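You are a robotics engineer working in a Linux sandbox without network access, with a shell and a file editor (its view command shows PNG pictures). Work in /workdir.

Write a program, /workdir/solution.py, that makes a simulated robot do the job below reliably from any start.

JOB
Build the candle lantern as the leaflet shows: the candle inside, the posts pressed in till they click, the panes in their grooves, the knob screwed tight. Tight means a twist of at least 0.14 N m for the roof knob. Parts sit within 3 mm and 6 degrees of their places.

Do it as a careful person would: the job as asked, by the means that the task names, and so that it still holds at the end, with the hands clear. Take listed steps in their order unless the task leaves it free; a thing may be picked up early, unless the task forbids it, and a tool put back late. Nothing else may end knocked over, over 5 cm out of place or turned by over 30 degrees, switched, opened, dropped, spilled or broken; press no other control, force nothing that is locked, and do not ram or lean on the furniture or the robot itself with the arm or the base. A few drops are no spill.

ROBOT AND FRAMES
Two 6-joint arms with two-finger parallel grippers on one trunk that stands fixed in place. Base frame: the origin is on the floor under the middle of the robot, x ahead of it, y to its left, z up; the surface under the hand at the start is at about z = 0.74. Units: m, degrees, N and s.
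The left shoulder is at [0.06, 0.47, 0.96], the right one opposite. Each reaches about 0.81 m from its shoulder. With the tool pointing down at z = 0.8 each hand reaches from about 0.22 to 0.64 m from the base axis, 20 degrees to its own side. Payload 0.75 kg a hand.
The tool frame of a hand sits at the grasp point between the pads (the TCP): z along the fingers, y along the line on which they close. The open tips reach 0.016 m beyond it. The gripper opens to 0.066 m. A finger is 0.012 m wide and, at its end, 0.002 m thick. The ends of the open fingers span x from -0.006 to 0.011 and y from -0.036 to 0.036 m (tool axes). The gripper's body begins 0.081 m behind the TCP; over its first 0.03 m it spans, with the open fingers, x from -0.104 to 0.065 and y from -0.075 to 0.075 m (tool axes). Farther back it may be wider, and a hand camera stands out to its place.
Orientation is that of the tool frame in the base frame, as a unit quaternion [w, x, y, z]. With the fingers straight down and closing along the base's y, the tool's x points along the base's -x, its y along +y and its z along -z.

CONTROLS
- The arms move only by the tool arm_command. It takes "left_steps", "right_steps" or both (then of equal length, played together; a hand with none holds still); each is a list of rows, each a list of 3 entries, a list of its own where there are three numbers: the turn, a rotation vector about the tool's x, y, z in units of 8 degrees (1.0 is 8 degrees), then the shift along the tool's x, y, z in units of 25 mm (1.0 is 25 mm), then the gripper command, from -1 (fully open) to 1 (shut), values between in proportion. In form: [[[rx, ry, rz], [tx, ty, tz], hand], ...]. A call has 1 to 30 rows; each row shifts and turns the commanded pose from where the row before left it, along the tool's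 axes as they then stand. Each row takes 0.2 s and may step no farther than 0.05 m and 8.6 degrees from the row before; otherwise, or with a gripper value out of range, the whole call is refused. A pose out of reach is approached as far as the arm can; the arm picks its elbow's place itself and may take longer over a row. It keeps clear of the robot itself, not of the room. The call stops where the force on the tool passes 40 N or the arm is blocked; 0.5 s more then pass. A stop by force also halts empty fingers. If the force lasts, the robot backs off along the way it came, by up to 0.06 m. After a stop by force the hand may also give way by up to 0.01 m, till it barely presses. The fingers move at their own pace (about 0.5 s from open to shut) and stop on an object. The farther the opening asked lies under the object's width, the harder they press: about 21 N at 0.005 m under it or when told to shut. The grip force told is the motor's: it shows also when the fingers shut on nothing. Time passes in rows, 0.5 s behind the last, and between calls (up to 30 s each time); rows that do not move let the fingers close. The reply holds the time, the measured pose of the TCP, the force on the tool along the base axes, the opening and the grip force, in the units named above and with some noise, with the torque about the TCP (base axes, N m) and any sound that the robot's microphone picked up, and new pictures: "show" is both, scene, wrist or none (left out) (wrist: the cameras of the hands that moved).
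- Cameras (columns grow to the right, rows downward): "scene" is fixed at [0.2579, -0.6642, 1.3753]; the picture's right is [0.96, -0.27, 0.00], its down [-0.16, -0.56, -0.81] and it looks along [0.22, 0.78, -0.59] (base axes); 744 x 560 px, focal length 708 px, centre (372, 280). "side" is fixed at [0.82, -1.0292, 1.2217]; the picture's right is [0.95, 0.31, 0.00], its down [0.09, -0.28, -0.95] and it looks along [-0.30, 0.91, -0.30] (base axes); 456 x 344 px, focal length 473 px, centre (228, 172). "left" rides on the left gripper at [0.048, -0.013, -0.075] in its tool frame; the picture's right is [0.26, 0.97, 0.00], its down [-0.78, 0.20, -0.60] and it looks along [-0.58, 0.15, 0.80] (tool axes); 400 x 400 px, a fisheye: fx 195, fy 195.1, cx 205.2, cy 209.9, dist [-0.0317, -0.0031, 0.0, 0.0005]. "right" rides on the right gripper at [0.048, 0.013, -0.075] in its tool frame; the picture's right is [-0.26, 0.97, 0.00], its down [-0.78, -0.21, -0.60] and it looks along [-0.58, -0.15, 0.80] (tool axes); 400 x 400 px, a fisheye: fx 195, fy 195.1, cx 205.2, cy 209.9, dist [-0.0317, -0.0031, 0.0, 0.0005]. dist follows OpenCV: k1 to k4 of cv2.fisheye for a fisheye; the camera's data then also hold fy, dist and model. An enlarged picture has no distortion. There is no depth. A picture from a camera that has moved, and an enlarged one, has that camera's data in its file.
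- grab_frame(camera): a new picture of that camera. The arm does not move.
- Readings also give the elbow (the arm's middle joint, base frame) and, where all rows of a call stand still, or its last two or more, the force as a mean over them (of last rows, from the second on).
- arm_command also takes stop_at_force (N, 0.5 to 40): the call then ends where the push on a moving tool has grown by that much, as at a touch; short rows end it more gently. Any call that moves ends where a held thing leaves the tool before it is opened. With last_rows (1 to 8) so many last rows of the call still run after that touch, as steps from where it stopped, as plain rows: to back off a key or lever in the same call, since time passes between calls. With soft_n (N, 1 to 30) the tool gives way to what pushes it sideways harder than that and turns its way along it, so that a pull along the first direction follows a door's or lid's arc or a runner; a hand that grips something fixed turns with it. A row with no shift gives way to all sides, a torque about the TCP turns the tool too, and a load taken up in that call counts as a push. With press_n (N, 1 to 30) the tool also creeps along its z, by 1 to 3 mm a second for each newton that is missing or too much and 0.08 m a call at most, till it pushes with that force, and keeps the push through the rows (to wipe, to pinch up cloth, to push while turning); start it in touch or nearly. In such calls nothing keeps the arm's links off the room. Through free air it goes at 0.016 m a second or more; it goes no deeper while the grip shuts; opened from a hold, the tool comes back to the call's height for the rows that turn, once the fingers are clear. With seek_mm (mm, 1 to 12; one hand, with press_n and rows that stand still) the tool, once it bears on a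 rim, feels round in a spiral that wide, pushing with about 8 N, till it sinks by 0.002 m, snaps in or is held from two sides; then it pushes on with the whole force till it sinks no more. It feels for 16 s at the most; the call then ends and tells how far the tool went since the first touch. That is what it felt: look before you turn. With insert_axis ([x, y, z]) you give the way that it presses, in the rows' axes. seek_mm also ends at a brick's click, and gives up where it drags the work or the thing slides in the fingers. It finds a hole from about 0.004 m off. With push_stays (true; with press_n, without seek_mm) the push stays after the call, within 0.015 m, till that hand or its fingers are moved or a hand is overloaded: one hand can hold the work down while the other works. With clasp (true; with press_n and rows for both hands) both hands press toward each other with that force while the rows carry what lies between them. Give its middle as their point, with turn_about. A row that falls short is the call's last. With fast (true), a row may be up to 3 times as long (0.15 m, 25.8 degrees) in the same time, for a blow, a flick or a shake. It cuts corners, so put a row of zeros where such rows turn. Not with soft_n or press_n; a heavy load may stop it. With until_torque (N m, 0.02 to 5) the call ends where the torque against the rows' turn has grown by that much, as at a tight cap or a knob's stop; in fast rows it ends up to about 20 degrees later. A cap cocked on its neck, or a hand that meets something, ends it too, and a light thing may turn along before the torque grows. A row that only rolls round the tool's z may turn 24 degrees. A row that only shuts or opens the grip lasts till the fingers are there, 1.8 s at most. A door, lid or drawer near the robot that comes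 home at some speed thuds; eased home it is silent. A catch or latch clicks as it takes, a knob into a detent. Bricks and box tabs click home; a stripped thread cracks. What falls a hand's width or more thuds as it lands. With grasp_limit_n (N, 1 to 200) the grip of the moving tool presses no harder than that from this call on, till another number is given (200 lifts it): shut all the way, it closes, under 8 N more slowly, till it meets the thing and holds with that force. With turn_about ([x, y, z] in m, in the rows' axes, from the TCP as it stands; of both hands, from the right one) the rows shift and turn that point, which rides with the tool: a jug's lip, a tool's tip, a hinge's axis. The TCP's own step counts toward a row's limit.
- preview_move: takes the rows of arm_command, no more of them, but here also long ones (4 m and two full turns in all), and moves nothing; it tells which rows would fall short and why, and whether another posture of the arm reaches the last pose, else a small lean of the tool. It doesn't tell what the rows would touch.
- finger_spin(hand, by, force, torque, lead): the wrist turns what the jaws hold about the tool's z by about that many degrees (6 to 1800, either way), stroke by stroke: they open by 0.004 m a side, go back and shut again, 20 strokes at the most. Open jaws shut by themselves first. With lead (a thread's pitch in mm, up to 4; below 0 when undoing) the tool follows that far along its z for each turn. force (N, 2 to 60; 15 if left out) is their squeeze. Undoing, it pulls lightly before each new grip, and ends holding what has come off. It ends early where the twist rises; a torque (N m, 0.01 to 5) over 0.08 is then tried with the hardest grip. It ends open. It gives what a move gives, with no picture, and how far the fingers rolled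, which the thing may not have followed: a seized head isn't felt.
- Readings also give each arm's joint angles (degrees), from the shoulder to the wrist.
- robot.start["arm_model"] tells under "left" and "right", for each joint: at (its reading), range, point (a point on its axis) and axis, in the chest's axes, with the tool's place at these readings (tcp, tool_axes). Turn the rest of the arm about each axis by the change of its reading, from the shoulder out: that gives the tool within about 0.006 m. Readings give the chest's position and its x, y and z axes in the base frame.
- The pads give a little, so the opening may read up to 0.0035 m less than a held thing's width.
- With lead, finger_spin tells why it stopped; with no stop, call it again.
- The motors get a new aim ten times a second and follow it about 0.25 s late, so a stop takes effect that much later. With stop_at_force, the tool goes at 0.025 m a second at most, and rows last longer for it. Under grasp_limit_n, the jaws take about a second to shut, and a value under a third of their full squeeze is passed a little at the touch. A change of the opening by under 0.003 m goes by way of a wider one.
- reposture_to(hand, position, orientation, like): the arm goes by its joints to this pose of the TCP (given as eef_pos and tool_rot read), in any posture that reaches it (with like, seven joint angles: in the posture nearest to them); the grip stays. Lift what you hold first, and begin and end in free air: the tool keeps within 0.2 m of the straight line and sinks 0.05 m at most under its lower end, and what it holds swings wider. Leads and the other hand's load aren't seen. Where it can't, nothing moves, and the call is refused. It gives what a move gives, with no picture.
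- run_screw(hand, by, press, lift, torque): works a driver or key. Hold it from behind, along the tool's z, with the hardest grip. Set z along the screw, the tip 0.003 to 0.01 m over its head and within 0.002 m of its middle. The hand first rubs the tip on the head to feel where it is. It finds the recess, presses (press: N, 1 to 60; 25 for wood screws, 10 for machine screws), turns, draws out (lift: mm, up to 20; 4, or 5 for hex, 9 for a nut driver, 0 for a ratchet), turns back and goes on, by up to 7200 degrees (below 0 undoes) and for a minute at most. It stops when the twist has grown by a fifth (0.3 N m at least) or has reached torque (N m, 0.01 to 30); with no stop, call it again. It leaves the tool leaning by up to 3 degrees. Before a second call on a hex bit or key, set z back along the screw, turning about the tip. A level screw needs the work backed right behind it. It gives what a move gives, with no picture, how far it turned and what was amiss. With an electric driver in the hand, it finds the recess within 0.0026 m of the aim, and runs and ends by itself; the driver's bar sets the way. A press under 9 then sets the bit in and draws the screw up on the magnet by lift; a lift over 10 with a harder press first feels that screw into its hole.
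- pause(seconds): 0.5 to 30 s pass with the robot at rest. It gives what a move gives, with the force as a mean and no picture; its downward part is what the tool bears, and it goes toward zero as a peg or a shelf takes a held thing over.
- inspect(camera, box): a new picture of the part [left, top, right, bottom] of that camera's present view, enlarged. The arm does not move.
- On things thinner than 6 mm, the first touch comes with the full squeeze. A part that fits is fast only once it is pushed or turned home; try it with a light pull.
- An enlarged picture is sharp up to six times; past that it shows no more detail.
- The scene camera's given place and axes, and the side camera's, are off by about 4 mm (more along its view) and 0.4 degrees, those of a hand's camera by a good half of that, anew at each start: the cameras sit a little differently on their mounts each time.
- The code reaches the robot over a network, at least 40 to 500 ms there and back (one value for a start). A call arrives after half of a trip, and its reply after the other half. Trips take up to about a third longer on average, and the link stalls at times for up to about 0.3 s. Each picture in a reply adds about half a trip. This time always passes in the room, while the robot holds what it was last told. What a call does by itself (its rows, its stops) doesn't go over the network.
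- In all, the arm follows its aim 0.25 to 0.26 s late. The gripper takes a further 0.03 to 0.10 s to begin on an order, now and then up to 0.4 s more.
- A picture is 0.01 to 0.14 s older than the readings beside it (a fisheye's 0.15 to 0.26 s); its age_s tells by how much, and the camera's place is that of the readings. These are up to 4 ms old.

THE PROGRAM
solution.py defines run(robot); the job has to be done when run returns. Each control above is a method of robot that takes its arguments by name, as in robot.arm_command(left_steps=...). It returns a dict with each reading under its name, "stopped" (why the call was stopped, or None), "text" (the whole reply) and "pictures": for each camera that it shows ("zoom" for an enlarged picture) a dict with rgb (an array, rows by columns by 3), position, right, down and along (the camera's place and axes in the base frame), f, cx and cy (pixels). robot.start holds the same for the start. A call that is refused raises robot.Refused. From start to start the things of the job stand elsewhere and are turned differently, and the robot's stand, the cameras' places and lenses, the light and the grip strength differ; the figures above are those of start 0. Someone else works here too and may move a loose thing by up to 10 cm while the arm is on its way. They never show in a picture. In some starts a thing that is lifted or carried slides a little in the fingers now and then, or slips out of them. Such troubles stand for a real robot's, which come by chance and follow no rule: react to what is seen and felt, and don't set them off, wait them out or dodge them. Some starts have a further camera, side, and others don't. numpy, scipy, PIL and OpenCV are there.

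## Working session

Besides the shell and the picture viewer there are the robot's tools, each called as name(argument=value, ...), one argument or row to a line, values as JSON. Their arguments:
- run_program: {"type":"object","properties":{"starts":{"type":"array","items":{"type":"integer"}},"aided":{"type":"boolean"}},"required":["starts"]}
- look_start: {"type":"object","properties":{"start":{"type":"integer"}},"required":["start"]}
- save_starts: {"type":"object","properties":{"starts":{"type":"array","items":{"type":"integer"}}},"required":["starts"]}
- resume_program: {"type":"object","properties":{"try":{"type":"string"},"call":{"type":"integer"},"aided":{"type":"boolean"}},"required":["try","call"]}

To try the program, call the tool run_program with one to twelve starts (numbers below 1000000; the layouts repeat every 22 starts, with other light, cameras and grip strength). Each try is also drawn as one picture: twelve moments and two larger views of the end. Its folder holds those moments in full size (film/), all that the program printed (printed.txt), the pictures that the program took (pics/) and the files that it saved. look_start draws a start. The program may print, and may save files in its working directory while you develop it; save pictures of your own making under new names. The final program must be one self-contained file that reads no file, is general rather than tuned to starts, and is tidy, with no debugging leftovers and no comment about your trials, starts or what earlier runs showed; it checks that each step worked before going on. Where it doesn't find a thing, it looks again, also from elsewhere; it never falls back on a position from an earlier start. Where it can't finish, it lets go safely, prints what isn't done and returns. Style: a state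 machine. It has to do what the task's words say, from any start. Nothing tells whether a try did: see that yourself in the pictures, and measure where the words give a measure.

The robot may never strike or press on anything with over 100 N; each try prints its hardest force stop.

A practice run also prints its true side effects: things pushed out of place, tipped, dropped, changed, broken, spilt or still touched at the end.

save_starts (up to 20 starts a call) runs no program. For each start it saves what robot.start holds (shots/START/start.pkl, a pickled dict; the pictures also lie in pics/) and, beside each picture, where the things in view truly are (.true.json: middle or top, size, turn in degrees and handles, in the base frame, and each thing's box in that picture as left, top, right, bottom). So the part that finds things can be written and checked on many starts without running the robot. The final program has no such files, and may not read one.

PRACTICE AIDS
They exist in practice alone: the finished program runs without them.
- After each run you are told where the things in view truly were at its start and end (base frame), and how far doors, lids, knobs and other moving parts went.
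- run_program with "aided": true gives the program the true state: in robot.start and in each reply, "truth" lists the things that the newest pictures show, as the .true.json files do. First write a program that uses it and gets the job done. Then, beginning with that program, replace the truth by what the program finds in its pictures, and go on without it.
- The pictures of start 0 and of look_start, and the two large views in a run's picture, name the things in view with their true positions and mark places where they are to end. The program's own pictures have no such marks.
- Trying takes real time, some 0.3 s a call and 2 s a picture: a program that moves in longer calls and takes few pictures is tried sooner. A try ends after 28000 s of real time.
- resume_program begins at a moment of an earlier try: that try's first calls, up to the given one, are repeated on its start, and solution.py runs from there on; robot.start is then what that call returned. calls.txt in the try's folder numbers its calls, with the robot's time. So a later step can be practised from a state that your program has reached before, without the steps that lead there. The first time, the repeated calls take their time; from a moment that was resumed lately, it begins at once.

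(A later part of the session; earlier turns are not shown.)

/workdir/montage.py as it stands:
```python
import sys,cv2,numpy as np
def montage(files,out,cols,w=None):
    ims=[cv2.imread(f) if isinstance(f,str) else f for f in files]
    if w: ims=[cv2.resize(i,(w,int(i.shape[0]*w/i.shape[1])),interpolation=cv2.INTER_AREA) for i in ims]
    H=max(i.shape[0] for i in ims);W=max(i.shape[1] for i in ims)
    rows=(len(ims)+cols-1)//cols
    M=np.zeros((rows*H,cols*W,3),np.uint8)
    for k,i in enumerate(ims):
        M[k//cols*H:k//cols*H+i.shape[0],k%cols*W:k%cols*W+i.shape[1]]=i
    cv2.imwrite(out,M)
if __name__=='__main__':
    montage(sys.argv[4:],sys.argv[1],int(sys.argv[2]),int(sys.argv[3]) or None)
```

```bash
cd /workdir && cat src/50_world.py src/60_plan.py src/70_work.py
```

```text
# ---------------------------------------------------------------- what is known of the table

TABLE_EDGE = 0.255
LEFT_WALL = 0.61
LEAFLET_FOOT = 0.725
LEAFLET_LEAN = 30 * DEG


class Thing:
    """A part or a rack. It rides with its parent, a thing or an arm, if it has one."""

    def __init__(self, kind, T, parent=None):
        self.kind, self.shape = kind, SHAPES[kind]
        self.put(T, parent)

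    def put(self, T, parent=None):
        self.parent = parent
        self.local = inv(self._frame()) @ T

    def _frame(self):
        if self.parent is None:
            return np.eye(4)
        return self.parent.tool if isinstance(self.parent, Arm) else self.parent.T

    @property
    def T(self):
        return self._frame() @ self.local

    @property
    def root(self):
        return self.parent.root if isinstance(self.parent, Thing) else self


class World:
    def __init__(self):
        self.things = []

    def add(self, kind, T, parent=None):
        self.things.append(Thing(kind, T, parent))
        return self.things[-1]

    def all(self, kind):
        return [thing for thing in self.things if thing.kind == kind]

    def one(self, kind):
        return next(iter(self.all(kind)), None)

    def roots(self):
        return [thing for thing in self.things if thing.parent is None]

    def members(self, root):
        return [thing for thing in self.things if thing.root is root]

    def solids(self, without=()):
        return [(thing.shape, thing.T) for thing in self.things if thing not in without]

    def group(self, root):
        """The shapes that ride rigidly with a thing, and everything else. Panes rattle, so they count as neither."""
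        members = [thing for thing in self.members(root) if thing.kind != "pane" or thing is root] or [root]
        back = inv(root.T)
        return [(thing.shape, back @ thing.T) for thing in members], self.solids(members)


def clearance(bodies, obstacles):
    """The least distance between two lists of placed shapes, up to 5 cm."""
    least = 0.05
    for shape, T in bodies:
        for other, where in obstacles:
            if norm(apply(T, shape.middle) - apply(where, other.middle)) < shape.radius + other.radius + least:
                relative = inv(T) @ where
                least = min(least, shape.distance(apply(relative, np.vstack([other.points[::2], other.corners]))),
                            other.distance(apply(inv(relative), np.vstack([shape.points[::2], shape.corners]))))
    return least


def room_clearance(bodies):
    """The least distance of placed shapes from the leaflet's stand or the wall, and from the table."""
    points = np.vstack([apply(T, shape.corners) for shape, T in bodies])
    heights = points[:, 2] - TABLE
    stand = (LEAFLET_FOOT - points[:, 0]) * math.cos(LEAFLET_LEAN) + heights * math.sin(LEAFLET_LEAN)
    return min(stand.min(), LEFT_WALL - points[:, 1].max()), heights.min()


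def aim_view(view, world):
    """Turns a hand camera's pose till the things' outlines lie roughly on the picture."""
    group = [(thing.shape, inv(view.T) @ thing.T) for thing in world.things if thing.kind != "pane"]
    span = np.arange(-8, 8.1, 0.7) * DEG
    turns = np.array([(x, y, z) for x in span for y in span for z in np.arange(-6, 6.1, 2) * DEG])
    poses = np.repeat(view.T[None], len(turns), axis=0)
    poses[:, :3, :3] = view.T[:3, :3] @ Rotation.from_rotvec(turns).as_matrix()
    start = poses[Outline(view, group, view.T).scores(poses, 2).argmax()]
    fit = refine([view], group, start, np.r_[[10 * MM] * 3, [3 * DEG] * 3], reaches=(6, 6, 4, 3))
    view.T = view.T @ inv(fit.T) @ view.T
    return fit


def calibrate(views, world, reaches=(5, 4, 3, 2, 2)):
    """Fits the cameras' flaws and the places of the things on the table to all views at once.

    Returns for each thing the share of its outline that lies on edges, view by view.
    """
    owners = list(dict.fromkeys(view.owner for view in views))
    roots = world.roots()
    spreads = ([owner.spread for owner in owners] + [view.owner.jitter for view in views]
               + [np.array([0.05, 0.05, 0.5])] * len(roots))
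    ends = np.cumsum([len(spread) for spread in spreads])
    place = {key: np.arange(end - len(spread), end) for key, spread, end in zip(owners + views + roots, spreads, ends)}
    stiffness = 1 / np.concatenate(spreads) ** 2
    level = np.eye(6)[:, [0, 1, 5]]
    softness = np.diag(np.r_[[0.2 * MM] * 3, [0.2 * DEG] * 3] ** 2)
    jitters = {view: gap(view.owner.camera_at(view.q), view.T) for view in views}
    supports = {}
    for reach in reaches:
        found = []
        for view in views:
            for root in roots:
                outline = Outline(view, *world.group(root)[:1], root.T, world.group(root)[1])
                if len(outline) >= 20:
                    found.append((view, root, Evidence(outline, reach)))
        levers = {view: np.stack([gap(view.owner.camera_at(view.q), view.owner.camera_at(view.q, view.owner.flaws + d))
                                  for d in np.eye(len(view.owner.spread)) * 1e-6], axis=1) / 1e-6 for view in views}
        for width in WIDTHS * reach:
            H = np.diag(stiffness)
            b = -stiffness * np.concatenate([owner.flaws for owner in owners] + [jitters[view] for view in views]
                                            + [np.zeros(3 * len(roots))])
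            supports = {root: [] for root in roots}
            for view, root, evidence in found:
                information, pull, hits = evidence.weigh(root.T, width)
                supports[root].append(hits / evidence.weights.sum())
                soften = np.linalg.inv(np.eye(6) + information @ softness) * min(1.0, supports[root][-1] / 0.7) ** 4
                seen = -adjoint(inv(root.T) @ view.T)
                J = np.hstack([seen @ levers[view], seen, level])
                index = np.r_[place[view.owner], place[view], place[root]]
                H[np.ix_(index, index)] += J.T @ soften @ information @ J
                b[index] += J.T @ soften @ pull
            step = np.linalg.solve(H, b)
            for owner in owners:
                owner.flaws = owner.flaws + step[place[owner]]
            for view in views:
                jitters[view] = jitters[view] + step[place[view]]
                view.T = nudged(view.owner.camera_at(view.q), jitters[view])
            for root in roots:
                root.put(nudged(root.T, level @ step[place[root]]))
    return supports


# ---------------------------------------------------------------- grasps and paths

class Grip:
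    """How a part is held and set in (mm, degrees).

    width: across the pads; height: of the pinch on the part; depth: of the pinch along the fingers from the TCP;
    folds: the part's symmetry about its axis; sink: how far it slides into its seat; offsets: of the pinch sideways.
    """

    def __init__(self, width, height, depth, folds, pitches, sink, offsets=(0,), play=14):
        self.width, self.height, self.depth, self.sink = width * MM, height * MM, depth * MM, sink * MM
        self.turns = np.arange(folds) * 2 * math.pi / folds
        self.pitches = np.array(pitches) * DEG
        self.offsets = np.array(offsets) * MM
        self.opening = min(FULL_OPENING, self.width + play * MM)

    def tool(self, pitch, offset):
        """The tool's pose in the part's frame."""
        corner = max(0.0, self.depth - 0.009) * math.sin(pitch)
        return pose((0, offset, self.height + corner), pointing(0, pitch)) @ pose((-1 * MM, 0, -self.depth))


ROUND = 18
GRIPS = {
    "base": Grip(42.3, 20.0, 16, 4, (0, 10, 20, 30, 40), 0, offsets=(-44.85, 44.85), play=12),
    "socket": Grip(46, 12, 11, ROUND, (0, 10, 20, 30, 40), RECESS_DEPTH),
    "candle": Grip(39, 42, 2, ROUND, (0, 10, 20, 30, 40), 14, play=18),
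    "post": Grip(18, 72, 2, 4, (0, 10, 20, 30, 40), TENON, play=12),
    "pane": Grip(3, 80, 2, 2, (0, 10, 20, 30, 40), POST_TOP, play=17),
    "frame": Grip(22, 7, 11, 4, (0, 10, 20, 30, 40), 9, offsets=(-44, 44)),
    "roof": Grip(34, 46, 8, 4, (0, 10, 20, 30, 40), SPIGOT, play=18),
    "knob": Grip(26.6, 14.5, 8, ROUND, (0, 10, 20, 30, 40, 50), 9, play=16),
}


class Carry:
    """A planned move of a part: the arm, the tool's pose in the part's frame, and where the part is to go."""

    def __init__(self, merit, arm, grasp, goal):
        self.merit, self.arm, self.grasp, self.goal = merit, arm, grasp, goal


def spun(T, angle):
    return T @ pose(R=rot_z(angle))


def best_stance(arm, tools, rise, opening, obstacles, above=0.0):
    """Of the tool poses, the one with the most reach to spare and room around it, up to rise above it.

    Returns its merit, from 0 to 1, and its number, or None if none has a merit above the given one.
    """
    ranked = []
    for k, T in enumerate(tools):
        slack = min(arm.slack(T), arm.slack(lifted(T, rise)))
        sideways = abs(wrap(arm.joints(T)[5])) / math.pi
        if slack > 0:
            ranked.append((min(1.0, 0.3 + slack / (28 * DEG)) * (1 - 0.25 * sideways ** 2), k))
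    best = None
    for ease, k in sorted(ranked, reverse=True):
        room = 1.0
        for height in (0.0, 0.025, 0.06):
            if ease * room > above:
                hand = arm.hand_solids(lifted(tools[k], height), opening)
                stand, table = room_clearance(hand[2:])
                room = min(room, (clearance(hand[:2], obstacles) + 0.001) / 0.012,
                           (min(clearance(hand[2:], obstacles), stand, table) - 0.004) / 0.016)
        if ease * room > above:
            above, best = ease * room, (ease * room, k)
    return best


def plan_carry(world, arms, thing, goals, sink, pitches=None, supports=()):
    """The best way to take the thing to one of the goals; supports are things that the fingers may come near."""
    grip = GRIPS[thing.kind]
    obstacles = world.solids([thing, *supports])
    best = None
    for pitch in grip.pitches if pitches is None else pitches:
        liking = 1 - 0.5 * pitch
        for arm in arms:
            for offset in grip.offsets:
                tool = grip.tool(pitch, offset)
                grasps = [spun(np.eye(4), angle) @ tool for angle in grip.turns]
                floor = max(0.08, best.merit / liking if best else 0)
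                take = best_stance(arm, [thing.T @ grasp for grasp in grasps], 0.045, grip.opening, obstacles, floor)
                if take is None:
                    continue
                ends = [spun(goal, angle) for goal in goals for angle in grip.turns]
                leave = best_stance(arm, [end @ tool for end in ends], sink + 0.02, grip.opening, obstacles, floor)
                if leave is not None:
                    best = Carry(min(take[0], leave[0]) * liking, arm, grasps[take[1]],
                                 spun(ends[leave[1]], -grip.turns[take[1]]))
    return best


def within_reach(arm, T):
    """T, drawn toward the shoulder as far as the arm needs."""
    for _ in range(60):
        if arm.joints(T)[2] > JOINT_LOW[2]:
            break
        T = shifted(T, unit((arm.shoulder[:3, 3] - T[:3, 3]) * (1, 1, 0)) * 0.004)
    return T


def plan_path(world, arm, goal, pace):
    """Joint angles that lead up, over and down to goal, no higher than the things in the way demand."""
    start = arm.tool
    held = [thing for thing in world.things if thing.root.parent is arm]
    obstacles = world.solids(held)

    def room(T):
        bodies = arm.hand_solids(T, arm.asked if not held else arm.opening)
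        bodies += [(thing.shape, T @ inv(start) @ thing.T) for thing in held]
        return min(clearance(bodies, obstacles), *room_clearance(bodies))

    needed = min(0.03, 0.9 * max(room(start), 0.01), 0.9 * max(room(goal), 0.01))
    best = None
    for height in np.arange(min(start[2, 3], goal[2, 3]), 1.13, 0.025):
        up, down = (within_reach(arm, lifted(T, max(0.0, height - T[2, 3]))) for T in (start, goal))
        first, last = arm.joints(up), arm.joints(down)
        count = 1 + int(max(norm(up[:3, 3] - down[:3, 3]) / pace, np.abs(last - first).max() / (4 * pace)))
        shares = (1 - np.cos(np.linspace(0, math.pi, count + 3)[1:])) / 4 + np.linspace(0, 0.5, count + 3)[1:]
        over = [first + (last - first) * share for share in shares]
        spare = 1.0
        for q, share in zip(over, shares):
            far = min(share, 1 - share) * norm(up[:3, 3] - down[:3, 3])
            spare = min(spare, room(arm.tool_at(q)) - min(0.03, needed + 0.3 * far))
            if spare < (best[0] if best else -1.0):
                break
        else:
            best = (spare, arm.line(start, up, pace) + over + arm.line(down, goal, 0.6 * pace))
            if spare >= 0:
                break
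    return best[1] if best else arm.line(start, goal, 0.6 * pace)


# ---------------------------------------------------------------- handling

ON_TABLE = np.r_[0.01, 0.01, 0.3 * MM, 0.1 * DEG, 0.1 * DEG, 6 * DEG]
IN_HAND = np.r_[3 * MM, 0.8 * MM, 3 * MM, 1.5 * DEG, 6 * DEG, 1.5 * DEG]
SURVEY = ((0.40, 0.22, 0.99, 0, 25), (0.50, 0.16, 0.97, -35, 15), (0.36, 0.10, 1.00, 40, 30), (0.47, 0.02, 0.98, 5, 35),
          (0.33, 0.03, 0.98, -30, 15), (0.54, 0.24, 1.00, 30, 5), (0.42, 0.14, 1.02, -55, 25))


class Worker:
    """The two arms, the room's camera and the picture of the table that they share."""

    def __init__(self, robot):
        self.robot = robot
        self.arms = [Arm(robot, "left"), Arm(robot, "right")]
        self.scene = Watcher(robot, "scene")
        self.world = World()

    def other(self, arm):
        return self.arms[arm is self.arms[0]]

    def rest_pose(self, arm):
        return pose((0.28, 0.48, 1.0), pointing(0)) if arm.side > 0 else pose((0.25, -0.70, 1.0), pointing(-50 * DEG))

    def park(self, arm):
        if apart(arm.tool, self.rest_pose(arm)) > 0.05:
            arm.follow(plan_path(self.world, arm, self.rest_pose(arm), 0.04))

    def travel(self, arm, goal):
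        self.park(self.other(arm))
        arm.follow(plan_path(self.world, arm, goal, 0.025 if arm.held else 0.04))

    def survey_views(self, arm):
        views = []
        for x, y, z, heading, pitch in SURVEY:
            point = (x, y * arm.side, z)
            self.travel(arm, pose(point, pointing(arm.heading_to(point) + heading * DEG * arm.side, pitch * DEG)))
            views.append(arm.look())
        return views

    def track(self, views, thing):
        """Brings the place of a thing on the table, with all that rides on it, up to date."""
        root = thing.root
        group, others = self.world.group(root)
        fit = refine(views, group, root.T, ON_TABLE, others)
        if fit.support < 0.6:
            start, _ = sweep(views, group, root.T, 0.02, 0.001, np.arange(-9, 10, 3) * DEG, others)
            fit = max(fit, refine(views, group, start, ON_TABLE, others), key=lambda f: f.support)
        if fit.support < 0.55 or fit.count < 15:
            raise Trouble(f"the {root.kind} is not where it was")
        root.put(upright(*fit.T[:2, 3], TABLE, yaw_of(fit.T)))
        return fit

    def check_hold(self, arm, views):
        """Brings the held part's place in the fingers up to date."""
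        thing = arm.held
        fit = refine(views, [(thing.shape, thing.local)], arm.tool, IN_HAND, reaches=(10, 6, 4, 2.5, 2))
        thing.put(fit.T @ thing.local, arm)
        return fit

    def take(self, thing, carry):
        arm, grip = carry.arm, GRIPS[thing.kind]
        top = apply(thing.T, thing.shape.corners)[:, 2].max() + (0.009 if thing.kind in ("post", "roof") else 0)
        rise = max(0.04, top + 0.035 - (thing.T @ carry.grasp)[2, 3])
        arm.asked = grip.opening
        self.travel(arm, within_reach(arm, lifted(thing.T @ carry.grasp, rise)))
        self.track([arm.look()], thing)
        arm.settle(lifted(thing.T @ carry.grasp, rise - 0.012), within=2 * MM, height=3 * MM, tries=2)
        miss = arm.settle(thing.T @ carry.grasp, within=0.8 * MM, height=1.5 * MM, tries=3)
        print("take", thing.kind, arm.name, "miss", (miss * 1000).round(1))
        arm.grip(0.0)
        print("  opening", arm.opening, arm.reply[arm.name + "_gripper_force"])
        if not -4.5 * MM < arm.opening - grip.width < 3 * MM:
            raise Trouble(f"the fingers missed the {thing.kind}")
        T = thing.T
        across = arm.tool[:3, 1] * (1, 1, 0)
        pinch = apply(T @ carry.grasp, (0, 0, 0))
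        thing.put(shifted(T, across * (across @ (arm.tool[:3, 3] - pinch))), arm)
        arm.held = thing

    def raise_held(self, arm, height):
        start = arm.tool
        path = arm.line(start, within_reach(arm, lifted(start, height)), 0.005)
        arm.play(arm.wiggled(path, [1.3] * len(path)) + path[-1:] * 2)

    def let_go(self, arm, T, parent=None):
        thing = arm.held
        arm.grip(GRIPS[thing.kind].opening)
        thing.put(T, parent)
        arm.held = None
        top = apply(T, thing.shape.corners)[:, 2].max()
        start = arm.tool
        arm.resync()
        path = arm.line(start, within_reach(arm, lifted(start, max(0.03, top + 0.045 - start[2, 3]))), 0.01)
        arm.play(arm.wiggled(path, [1.3] * len(path)) + path[-1:] * 2)
```

```bash
cd /workdir && cat dev/harness.py dev/dv.py dev/x1.py dev/x2.py dev/x3.py
```

```text
# ================================================================ DEV
import pickle, time, os, traceback
np.set_printoptions(precision=4, suppress=True, linewidth=200)
class Counting:
    def __init__(s, r): s._r = r; s.start = r.start; s.n = 0; s.last = r.start; s.truth = {}; s.note(r.start)
    def note(s, out):
        if out.get("truth"): s.truth = out["truth"]
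    def __getattr__(s, k):
        if k.startswith("_"): raise AttributeError(k)
        f = getattr(s._r, k)
        if k == "Refused": return f
        def g(**a):
            out = f(**a); s.n += 1; s.note(out)
            if "t" in out: s.last = out
            txt = out.get("text", "")
            extra = [l for l in txt.split("\n") if l and not l.startswith(("t:", "left_", "right_", "left joints", "right joints", "stops so far", "chest", "truth", "It is shown", "Shown", "Picture")) and k not in ("grab_frame", "inspect")]
            if extra: print("   #%d %s: %s" % (s.n, k, " | ".join(extra)[:400]))
            return out
        return g
NAMES = {'lantern base':'base','candle socket':'socket','red pillar candle':'candle','amber glass pane':'pane','top frame':'frame','lantern roof':'roof','lantern post':'post','roof knob':'knob','post rack':'post rack','pane rack':'pane rack'}
def things_of(t): return t["things"] if isinstance(t, dict) else t
def say_truth(rob, kind):
    rob.grab_frame(camera="scene")
    for t in things_of(rob.truth):
        if NAMES.get(t["name"]) in kind: print("   TRUE", t["name"], t["centre"], t["yaw"], "tilt", t["tilt"], t["foot_top_z"])
def seed_world(w, rob):
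    seen = {}
    for t in things_of(rob.truth):
        n = NAMES.get(t["name"])
        if n and n not in ("post", "pane") and not w.one(n): w.add(n, upright(*t["centre"][:2], TABLE, t["yaw"] * DEG))
    r = w.one("post rack")
    if r and not w.one("post"):
        for sx, sy in CORNERS: w.add("post", r.T @ pose(np.array([sx*RACK_SPAN, sy*RACK_SPAN, RACK_TOP])*MM), r)
    r = w.one("pane rack")
    if r and not w.one("pane"):
        for y in SLOTS: w.add("pane", r.T @ pose(np.array([0, y, SLOT_FLOOR])*MM), r)
def show(T): return f"[{T[0,3]*1000:.1f} {T[1,3]*1000:.1f} {T[2,3]*1000:.1f}] yaw {yaw_of(T)/DEG:.1f} lean {np.round(T[:2,2]/DEG,1)}"
def fmt(g): return f"{np.round(g[:3]*1000,2)} {np.round(g[3:]/DEG,2)}"
_pic = [0]
def overlay(view, items, tag, others=()):
    sc = 2 if view.width <= 400 else 1.2
    im = cv2.resize(view.rgb[:, :, ::-1], None, fx=sc, fy=sc, interpolation=cv2.INTER_CUBIC)
    for k, (g, T) in enumerate(items):
        for p in Outline(view, g, T, others).pixels:
            cv2.circle(im, tuple(np.rint(((p+.5)*sc-.5)*16).astype(int)), 14, [(255,255,0),(0,255,0),(255,0,255)][k%3], -1, cv2.LINE_AA, 4)
    _pic[0] += 1; cv2.putText(im, f"{_pic[0]} {tag}", (5, 22), 0, .7, (255, 255, 255), 2); cv2.imwrite(f"v{_pic[0]:03d}.jpg", im)
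def snap(w, point, tag, r=0.05):
    v = w.scene.look(); z = w.scene.zoom(v, np.array(point) + np.array([[r,r,r],[-r,-r,-r],[r,-r,0],[-r,r,0]]))
    overlay(z, [], tag)
def dump(w, tag):
    objs = [w] + w.arms + [w.scene]; rob = w.robot
    for o in objs: o.robot = None
    rep = [a.reply for a in w.arms]
    for a in w.arms: a.reply = {k: v for k, v in a.reply.items() if k not in ("pictures",)}
    class P(pickle.Pickler):
        def persistent_id(s, o):
            if isinstance(o, Shape): return ("shape", next(k for k, v in SHAPES.items() if v is o))
            if isinstance(o, type) and globals().get(o.__name__) is o and o.__module__ == Shape.__module__: return ("class", o.__name__)
    with open(f"state_{rob.n}.pkl", "wb") as f: P(f).dump(w)
    for o in objs: o.robot = rob
    print(f"== state {rob.n} {tag} t={rob.last.get('t')} cpu={time.process_time():.0f}")
def undump(data, rob):
    import io
    class U(pickle.Unpickler):
        def persistent_load(s, pid): return SHAPES[pid[1]] if pid[0] == "shape" else globals()[pid[1]]
    w = U(io.BytesIO(data)).load()
    for o in [w] + w.arms + [w.scene]: o.robot = rob
    return w
import glob,json,pickle,os,sys
for _f in sorted(glob.glob('/workdir/src/[1-8]*.py')): exec(compile(open(_f).read(),_f,'exec'))
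np.set_printoptions(precision=4,suppress=True,linewidth=200)
sys.path.insert(0,'/workdir')
from montage import montage
def load(p):
    p=p[:-4] if p.endswith('.png') else p
    d=json.load(open(p+'.json'));d['rgb']=cv2.imread(p+'.png')[:,:,::-1].copy();return View(d)
NAMES={'lantern base':'base','candle socket':'socket','red pillar candle':'candle','amber glass pane':'pane','top frame':'frame','lantern roof':'roof','lantern post':'post','roof knob':'knob','post rack':'post rack','pane rack':'pane rack'}
def truth_of(things):
    out={}
    for t in things:
        if t['name'] in NAMES:
            n=NAMES[t['name']];z=t['foot_top_z'][0]+(TENON*MM if n=='post' else 0)
            out.setdefault(n,[]).append(upright(t['centre'][0],t['centre'][1],z,t['yaw']*DEG))
    return out
def truth(s):
    L=[]
    for f in glob.glob(f'/workdir/shots/{s}/pics/*.true.json'):
        for t in json.load(open(f))['things']:
            if not any(t['name']==u['name'] and t['centre']==u['centre'] for u in L): L.append(t)
    return truth_of(L)
def G(n): return [(SHAPES[n],np.eye(4))]
def draw(view,items,scale=2,others=(),crop=False):
    im=cv2.resize(view.rgb[:,:,::-1],None,fx=scale,fy=scale,interpolation=cv2.INTER_CUBIC);allp=[]
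    for k,(g,T) in enumerate(items):
        o=Outline(view,g,T,list(others)+[(s,T2@l) for j,(g2,T2) in enumerate(items) if j!=k for s,l in g2])
        for p in o.pixels:
            q=(p+0.5)*scale-0.5;allp.append(q);cv2.circle(im,tuple(np.rint(q*16).astype(int)),16,[(255,255,0),(0,255,0),(255,0,255),(255,80,80)][k%4],-1,cv2.LINE_AA,4)
    if crop and allp:
        a=np.maximum(np.min(allp,0)-25,0).astype(int);b=(np.max(allp,0)+25).astype(int);im=im[a[1]:b[1],a[0]:b[0]]
    return im
def show(T): return f"[{T[0,3]*1000:.1f} {T[1,3]*1000:.1f} {T[2,3]*1000:.1f}] yaw {yaw_of(T)/DEG:.1f} lean {np.round(T[:2,2]/DEG,1)}"
def grid(view,g,T,r=0.02,st=0.001,blur=1.5,yaws=(0,)):
    a=np.arange(-r,r+1e-9,st);best=None
    for y in yaws:
        T0=T@pose(R=rot_z(y*DEG));P=np.array([shifted(T0,(x,yy,0)) for x in a for yy in a]);s=Outline(view,g,T0).scores(P,blur)
        if best is None or s.max()>best[0]: best=(s.max(),P[s.argmax()])
    return best[1]
class FakeRobot:
    def __init__(s,start): s.start=pickle.load(open(f'/workdir/shots/{start}/start.pkl','rb'))
def world_from(tr,noise=0,rng=np.random.default_rng(0)):
    w=World();common=np.r_[rng.normal(0,3*noise,2),0]
    def nz(T): return nudged(shifted(T,common),np.r_[rng.normal(0,noise,2),0,0,0,rng.normal(0,noise*8)])
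    for n in tr:
        if n not in('post','pane'): w.add(n,nz(pose((*tr[n][0][:2,3],TABLE),tr[n][0][:3,:3])))
    r=w.one('post rack')
    for sx,sy in CORNERS: w.add('post',r.T@pose(np.array([sx*RACK_SPAN,sy*RACK_SPAN,RACK_TOP])*MM),r)
    r=w.one('pane rack')
    for y in SLOTS: w.add('pane',r.T@pose(np.array([0,y,SLOT_FLOOR])*MM),r)
    return w
def begin(rob):
    w = Worker(rob); seed_world(w.world, rob)
    for a in w.arms: w.park(a)
    sv = w.scene.look(); seed_world(w.world, rob); views = []
    for a in w.arms[::-1]: views += w.survey_views(a)
    for v in views: aim_view(v, w.world)
    sup = calibrate(views, w.world); print({r.kind: np.round(s, 2).tolist() for r, s in sup.items()})
    for a in w.arms: print(a.name, (a.flaws/np.r_[[DEG]*6,[MM]*3,[DEG]*3,[MM]*3,[DEG]*3]).round(1))
    for r in w.world.roots(): print(r.kind, show(r.T))
    return w
def run(robot):
    rob = Counting(robot); w = begin(rob); dump(w, "calibrated")
    base = w.world.one("base")
    goal = upright(0.375, 0.02, TABLE, 0)
    c = plan_carry(w.world, w.arms, base, [goal], 0.0); arm = c.arm
    print("plan", c.merit, arm.name, show(base.T @ c.grasp), show(c.goal))
    w.take(base, c); snap(w, arm.tool[:3, 3], "base grip"); say_truth(rob, ["base"])
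    path = arm.line(arm.tool, lifted(c.goal @ inv(base.local), -0.002), 0.008)
    arm.play(arm.wiggled(path, [1.3]*len(path)) + path[-1:]*2); print(show(base.T), arm.force, arm.opening); snap(w, arm.tool[:3, 3], "dragged"); say_truth(rob, ["base"])
    T = base.T; w.let_go(arm, upright(*T[:2, 3], TABLE, yaw_of(T)))
    v = arm.look(); f = w.track([v], base); print(f.support, show(base.T)); overlay(v, [(w.world.group(base)[0], base.T)], "base")
    dump(w, "dragged")
def seat(x, y, z, yaw=0): return upright(x*MM, y*MM, z*MM, yaw*DEG)
def fetch(w, thing, local, supports, pitches=None):
    base = w.world.one("base"); grip = GRIPS[thing.kind]
    c = plan_carry(w.world, w.arms, thing, [base.T @ local], grip.sink, pitches, supports); arm = c.arm
    print("plan", thing.kind, round(c.merit, 2), arm.name, show(thing.T @ c.grasp), "->", show(c.goal @ c.grasp))
    local = inv(base.T) @ c.goal
    w.take(thing, c); l0 = thing.local
    w.raise_held(arm, {"post": .03, "pane": .04}.get(thing.kind, .03))
    v = arm.look(); f = w.check_hold(arm, [v]); print("  hold", round(f.support, 2), f.count, fmt(gap(arm.tool, f.T)), "doubt", fmt(f.doubt)); overlay(v, [(G1(thing), thing.T)], "held")
    w.travel(arm, lifted(base.T @ local, grip.sink + 0.02) @ inv(thing.local))
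    for k, h in enumerate((0.008, 0.005)):
        v = arm.look(); b0 = base.T; f = w.track([v], base); print("  base", round(f.support, 2), f.count, fmt(gap(b0, base.T)))
        f = w.check_hold(arm, [v]); print("  hold", round(f.support, 2), f.count, fmt(gap(arm.tool, f.T)))
        if k == 1:
            z = arm.zoom(v, apply(thing.T, thing.shape.corners)); f = w.check_hold(arm, [z]); print("  zoom hold", round(f.support, 2), f.count, fmt(gap(arm.tool, f.T)))
            overlay(v, [(G1(thing), thing.T), (w.world.group(base)[0], base.T)], "hover"); overlay(z, [(G1(thing), thing.T), (w.world.group(base)[0], base.T)], "zoom")
        miss = arm.settle(lifted(base.T @ local, grip.sink + h) @ inv(thing.local), within=0.4*MM); print("  settle", (miss*1000).round(2), "part off", fmt(gap(base.T @ local, thing.T)))
    snap(w, apply(base.T @ local, (0, 0, grip.sink)), "hover", 0.03)
    return arm, local
def G1(t): return [(t.shape, np.eye(4))]
def lower(w, arm, local, h, pace=0.002, size=1.3):
    base = w.world.one("base"); thing = arm.held
    here = lifted(base.T @ local, gap(base.T @ local, thing.T)[2]) @ inv(thing.local)
    path = arm.line(here, lifted(base.T @ local, h) @ inv(thing.local), pace)
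    arm.play(arm.wiggled(path + path[-1:]*8, np.r_[[size]*len(path), np.linspace(size, .3, 6), 0, 0]))
    print("  lower to %.1f:" % (h*1000), fmt(gap(base.T @ local, thing.T)), "F", arm.force, "open", arm.opening)
def run(robot):
    rob = Counting(robot); rob.n = CALL; w = undump(STATE, rob); W = w.world; base = W.one("base")
    for kind, z in (("socket", 20), ("candle", 22)):
        t = W.one(kind); arm, local = fetch(w, t, seat(0, 0, z), [base] + W.all("socket"))
        lower(w, arm, local, -0.002); w.let_go(arm, base.T @ local, base); say_truth(rob, [kind, "base"]); snap(w, base.T[:3, 3] + UP*.03, kind); dump(w, kind)
    t = W.all("post")[1]; arm, local = fetch(w, t, seat(44, -44, 24), []); dump(w, "post hover")
    for h in (8, 2, -3, -8, -14): lower(w, arm, local, h*MM)
    snap(w, t.T[:3, 3], "post", .03); say_truth(rob, ["post", "base"])
def run(robot):
    rob = Counting(robot); w = Worker(rob); rng = np.random.default_rng(0)
    for arm in w.arms:
      for relax, (x, y, hd, pitch) in zip((True, False, True), ((0.40, 0.03, -10, 20), (0.41, 0.04, -10, 20), (0.45, 0.10, 40, 25))):
        p = np.array([x, y*arm.side, 0.99]); T0 = pose(p, pointing(arm.heading_to(p) + hd*DEG*arm.side, pitch*DEG)); pt = T0[:3, :3].T @ (0, 0, -0.07)
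        w.travel(arm, T0); print(arm.name, "relax", relax, "travel miss", fmt(gap(T0, arm.tool)))
        E = {k: [] for k in ("move", "fix", "fix2", "dip", "down")}
        for k in range(7):
            T = nudged(T0, np.r_[rng.uniform(-.004, .004, 3), rng.normal(0, .01, 3)])
            for key in ("move", "fix", "fix2"):
                arm.glide(T, 0.008, relax=relax); E[key].append(apply(arm.tool, pt) - apply(T, pt))
            q = arm.q + np.array([0, .6, 0, 0, 0, 0])*DEG; arm.follow([(arm.q+q)/2, q], relax=relax); E["dip"].append(apply(arm.tool, pt) - apply(arm.tool_at(q), pt))
            T = lifted(arm.tool, -0.012); arm.glide(T, 0.003, relax=relax); E["down"].append(apply(arm.tool, pt) - apply(T, pt))
        for k, e in E.items(): print("  %-5s" % k, "mean", (np.mean(e, 0)*1000).round(2), "sd", (np.std(e, 0)*1000).round(2), "lat", (np.linalg.norm(np.array(e)[:, :2], axis=1)*1000).round(1))
        print("  sag", (arm.friction.sag/DEG).round(2), "drag", (arm.friction.drag/DEG).round(2))
```

View /workdir/start0/pics/000_scene.png

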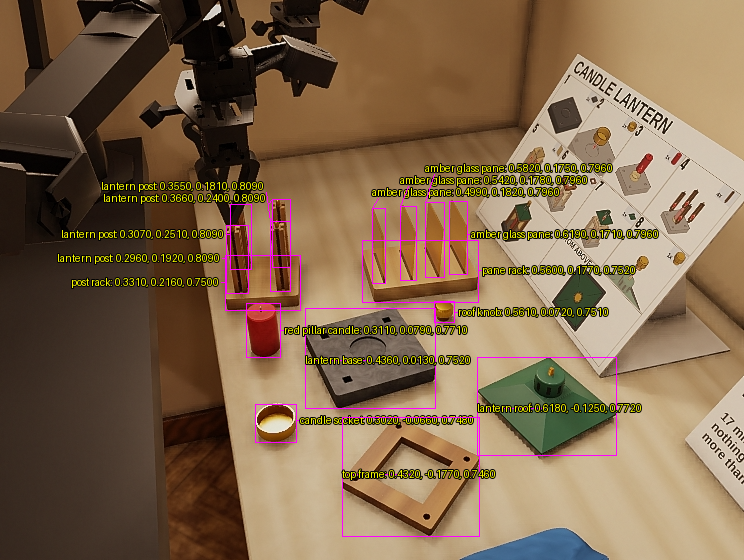

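```bash
cd /workdir && ls runs tmp pics | head -100; cat dev/map.py; cat shots/0/pics/000_scene.true.json | head -c 3500
```

```text
pics:

runs:
002_start0
003_start0
004_start0
005_start0
006_start0
006_start11
007_start1
007_start2
008_start1
009_start0
010_start2
011_start2
012_start2
013_start2
014_start2
015_start2
016_start2

tmp:
a.png
b.png
cal.pkl
exec(open('/workdir/dev/dv.py').read())
HALF={'base':(66,66),'frame':(55,55),'roof':(58,58),'post rack':(52,52),'pane rack':(52,78),'post':(9,9),'pane':(38.5,1.5)}
RAD={'socket':23,'candle':19.5,'knob':13.3}
COL={'base':(60,60,60),'frame':(40,110,200),'roof':(60,140,40),'post rack':(120,170,200),'pane rack':(120,170,200),'post':(20,60,110),'pane':(0,160,255),'socket':(0,190,220),'candle':(0,0,220),'knob':(200,0,200)}
def px(p): return (int(200-p[1]*500),int(290-(p[0]-.2)*500))
def mapim(tr,title=''):
    im=np.full((300,400,3),255,np.uint8)
    for sg in (1,-1):
        for r,c in ((.55,(200,200,255)),(.68,(220,220,220))): cv2.circle(im,px((.06,.47*sg)),int(r*500),c,1)
    cv2.line(im,px((.25,1)),px((.25,-1)),(0,0,0));cv2.line(im,px((.7,1)),px((.7,-1)),(0,0,0))
    for n in ('post rack','pane rack','base','frame','roof','post','pane','socket','candle','knob'):
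        for T in tr.get(n,[]):
            if n in RAD: cv2.circle(im,px(T[:2,3]),int(RAD[n]/2),COL[n],-1)
            else: cv2.fillConvexPoly(im,np.array([px(apply(T,np.array([sx*HALF[n][0],sy*HALF[n][1],0])*MM)) for sx,sy in CORNERS]),COL[n])
    cv2.putText(im,title,(5,20),0,.6,(0,0,0));return im
if __name__=='__main__':
    montage([mapim(truth(s),str(s)) for s in range(20)],'tmp/a.png',5)
    for s in range(20):
        L={t['name']:t for f in glob.glob(f'shots/{s}/pics/*.true.json') for t in json.load(open(f))['things'] if t['name'] not in NAMES}
        if s<3: print(s,[(n,t['centre'],t['size'],t['yaw']) for n,t in L.items()])
    v=load('shots/0/pics/000_scene');print(v.on_level(np.array([[476,211],[605,376],[730,348],[243,500],[196,170]]),.74))
    a=v.on_level(np.array([476.,211]),.74);d=v.rays(np.array([578.,55]));print(v.T[:3,3]+d*(a[1]-v.T[1,3])/d[1])
{"time_s": 0.0, "things": [{"name": "lantern base", "centre": [0.436, 0.013, 0.752], "size": [0.132, 0.132, 0.024], "yaw": -84.0, "tilt": 0, "foot_top_z": [0.74, 0.764], "box": [305, 308, 435, 408]}, {"name": "candle socket", "centre": [0.302, -0.066, 0.748], "size": [0.046, 0.046, 0.016], "yaw": 42.0, "tilt": 0, "foot_top_z": [0.74, 0.756], "box": [255, 404, 296, 442]}, {"name": "red pillar candle", "centre": [0.311, 0.079, 0.771], "size": [0.039, 0.039, 0.062], "yaw": 78.0, "tilt": 0, "foot_top_z": [0.74, 0.802], "box": [246, 303, 280, 357]}, {"name": "amber glass pane", "centre": [0.499, 0.182, 0.796], "size": [0.077, 0.003, 0.1], "yaw": -95.0, "tilt": 2, "foot_top_z": [0.746, 0.846], "box": [372, 208, 385, 283]}, {"name": "amber glass pane", "centre": [0.542, 0.178, 0.796], "size": [0.077, 0.003, 0.1], "yaw": -95.0, "tilt": 2, "foot_top_z": [0.746, 0.846], "box": [400, 206, 416, 280]}, {"name": "amber glass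 pane", "centre": [0.582, 0.175, 0.796], "size": [0.077, 0.003, 0.1], "yaw": -95.0, "tilt": 2, "foot_top_z": [0.746, 0.846], "box": [425, 202, 444, 277]}, {"name": "amber glass pane", "centre": [0.619, 0.171, 0.796], "size": [0.077, 0.003, 0.1], "yaw": -95.0, "tilt": 2, "foot_top_z": [0.746, 0.846], "box": [449, 201, 467, 274]}, {"name": "top frame", "centre": [0.432, -0.177, 0.746], "size": [0.11, 0.11, 0.012], "yaw": 41.0, "tilt": 0, "foot_top_z": [0.74, 0.752], "box": [342, 417, 479, 536]}, {"name": "lantern roof", "centre": [0.618, -0.125, 0.772], "size": [0.116, 0.116, 0.064], "yaw": -75.0, "tilt": 0, "foot_top_z": [0.74, 0.804], "box": [477, 357, 616, 455]}, {"name": "lantern post", "centre": [0.307, 0.251, 0.809], "size": [0.018, 0.018, 0.123], "yaw": -101.0, "tilt": 0, "foot_top_z": [0.748, 0.871], "box": [230, 204, 251, 269]}, {"name": "lantern post", "centre": [0.296, 0.192, 0.809], "size": [0.018, 0.018, 0.123], "yaw": -101.0, "tilt": 0, "foot_top_z": [0.748, 0.871], "box": [226, 225, 248, 293]}, {"name": "lantern post", "centre": [0.366, 0.24, 0.809], "size": [0.018, 0.018, 0.123], "yaw": -101.0, "tilt": 0, "foot_top_z": [0.748, 0.871], "box": [272, 199, 290, 267]}, {"name": "lantern post", "centre": [0.355, 0.181, 0.809], "size": [0.018, 0.018, 0.123], "yaw": -101.0, "tilt": 0, "foot_top_z": [0.748, 0.871], "box": [270, 221, 290, 291]}, {"name": "roof knob", "centre": [0.561, 0.072, 0.751], "size": [0.027, 0.027, 0.023], "yaw": -149.0, "tilt": 0, "foot_top_z": [0.74, 0.763], "box": [434, 301, 454, 322]}, {"name": "post rack", "centre": [0.331, 0.216, 0.75], "size": [0.104, 0.104, 0.02], "yaw": -101.0, "tilt": 0, "foot_top_z": [0.74, 0.76], "box": [225, 255, 300, 310]}, {"name": "pane rack", "centre": [0.56, 0.177, 0.752], "size": [0.104, 0.156, 0.024], "yaw":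 -95.0, "tilt": 0, "foot_top_z": [0.74, 0.764], "box": [362, 240, 478, 302]}]}
```

```bash
cd /workdir && python3 dev/map.py | tail -3; cat montage.py; ls runs/002_start0 runs/002_start0/pics | head -50
```

```text
 [ 0.2554 -0.1698  0.74  ]
 [ 0.2683  0.6211  0.74  ]]
[0.8812 0.3269 1.0027]
import sys,cv2,numpy as np
def montage(files,out,cols,w=None):
    ims=[cv2.imread(f) if isinstance(f,str) else f for f in files]
    if w: ims=[cv2.resize(i,(w,int(i.shape[0]*w/i.shape[1])),interpolation=cv2.INTER_AREA) for i in ims]
    H=max(i.shape[0] for i in ims);W=max(i.shape[1] for i in ims)
    rows=(len(ims)+cols-1)//cols
    M=np.zeros((rows*H,cols*W,3),np.uint8)
    for k,i in enumerate(ims):
        M[k//cols*H:k//cols*H+i.shape[0],k%cols*W:k%cols*W+i.shape[1]]=i
    cv2.imwrite(out,M)
if __name__=='__main__':
    montage(sys.argv[4:],sys.argv[1],int(sys.argv[2]),int(sys.argv[3]) or None)
runs/002_start0:
calls.txt
film
film.png
pics
printed.txt
solution.py

runs/002_start0/pics:
000_left.json
000_left.png
000_right.json
000_right.png
000_scene.json
000_scene.png
000_side.json
000_side.png
001_zoom.json
001_zoom.png
002_zoom.json
002_zoom.png
003_zoom.json
003_zoom.png
004_zoom.json
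004_zoom.png
005_zoom.json
005_zoom.png
006_zoom.json
006_zoom.png
007_zoom.json
007_zoom.png
008_zoom.json
008_zoom.png
009_zoom.json
009_zoom.png
010_zoom.json
010_zoom.png
011_zoom.json
011_zoom.png
012_zoom.json
012_zoom.png
013_zoom.json
013_zoom.png
```

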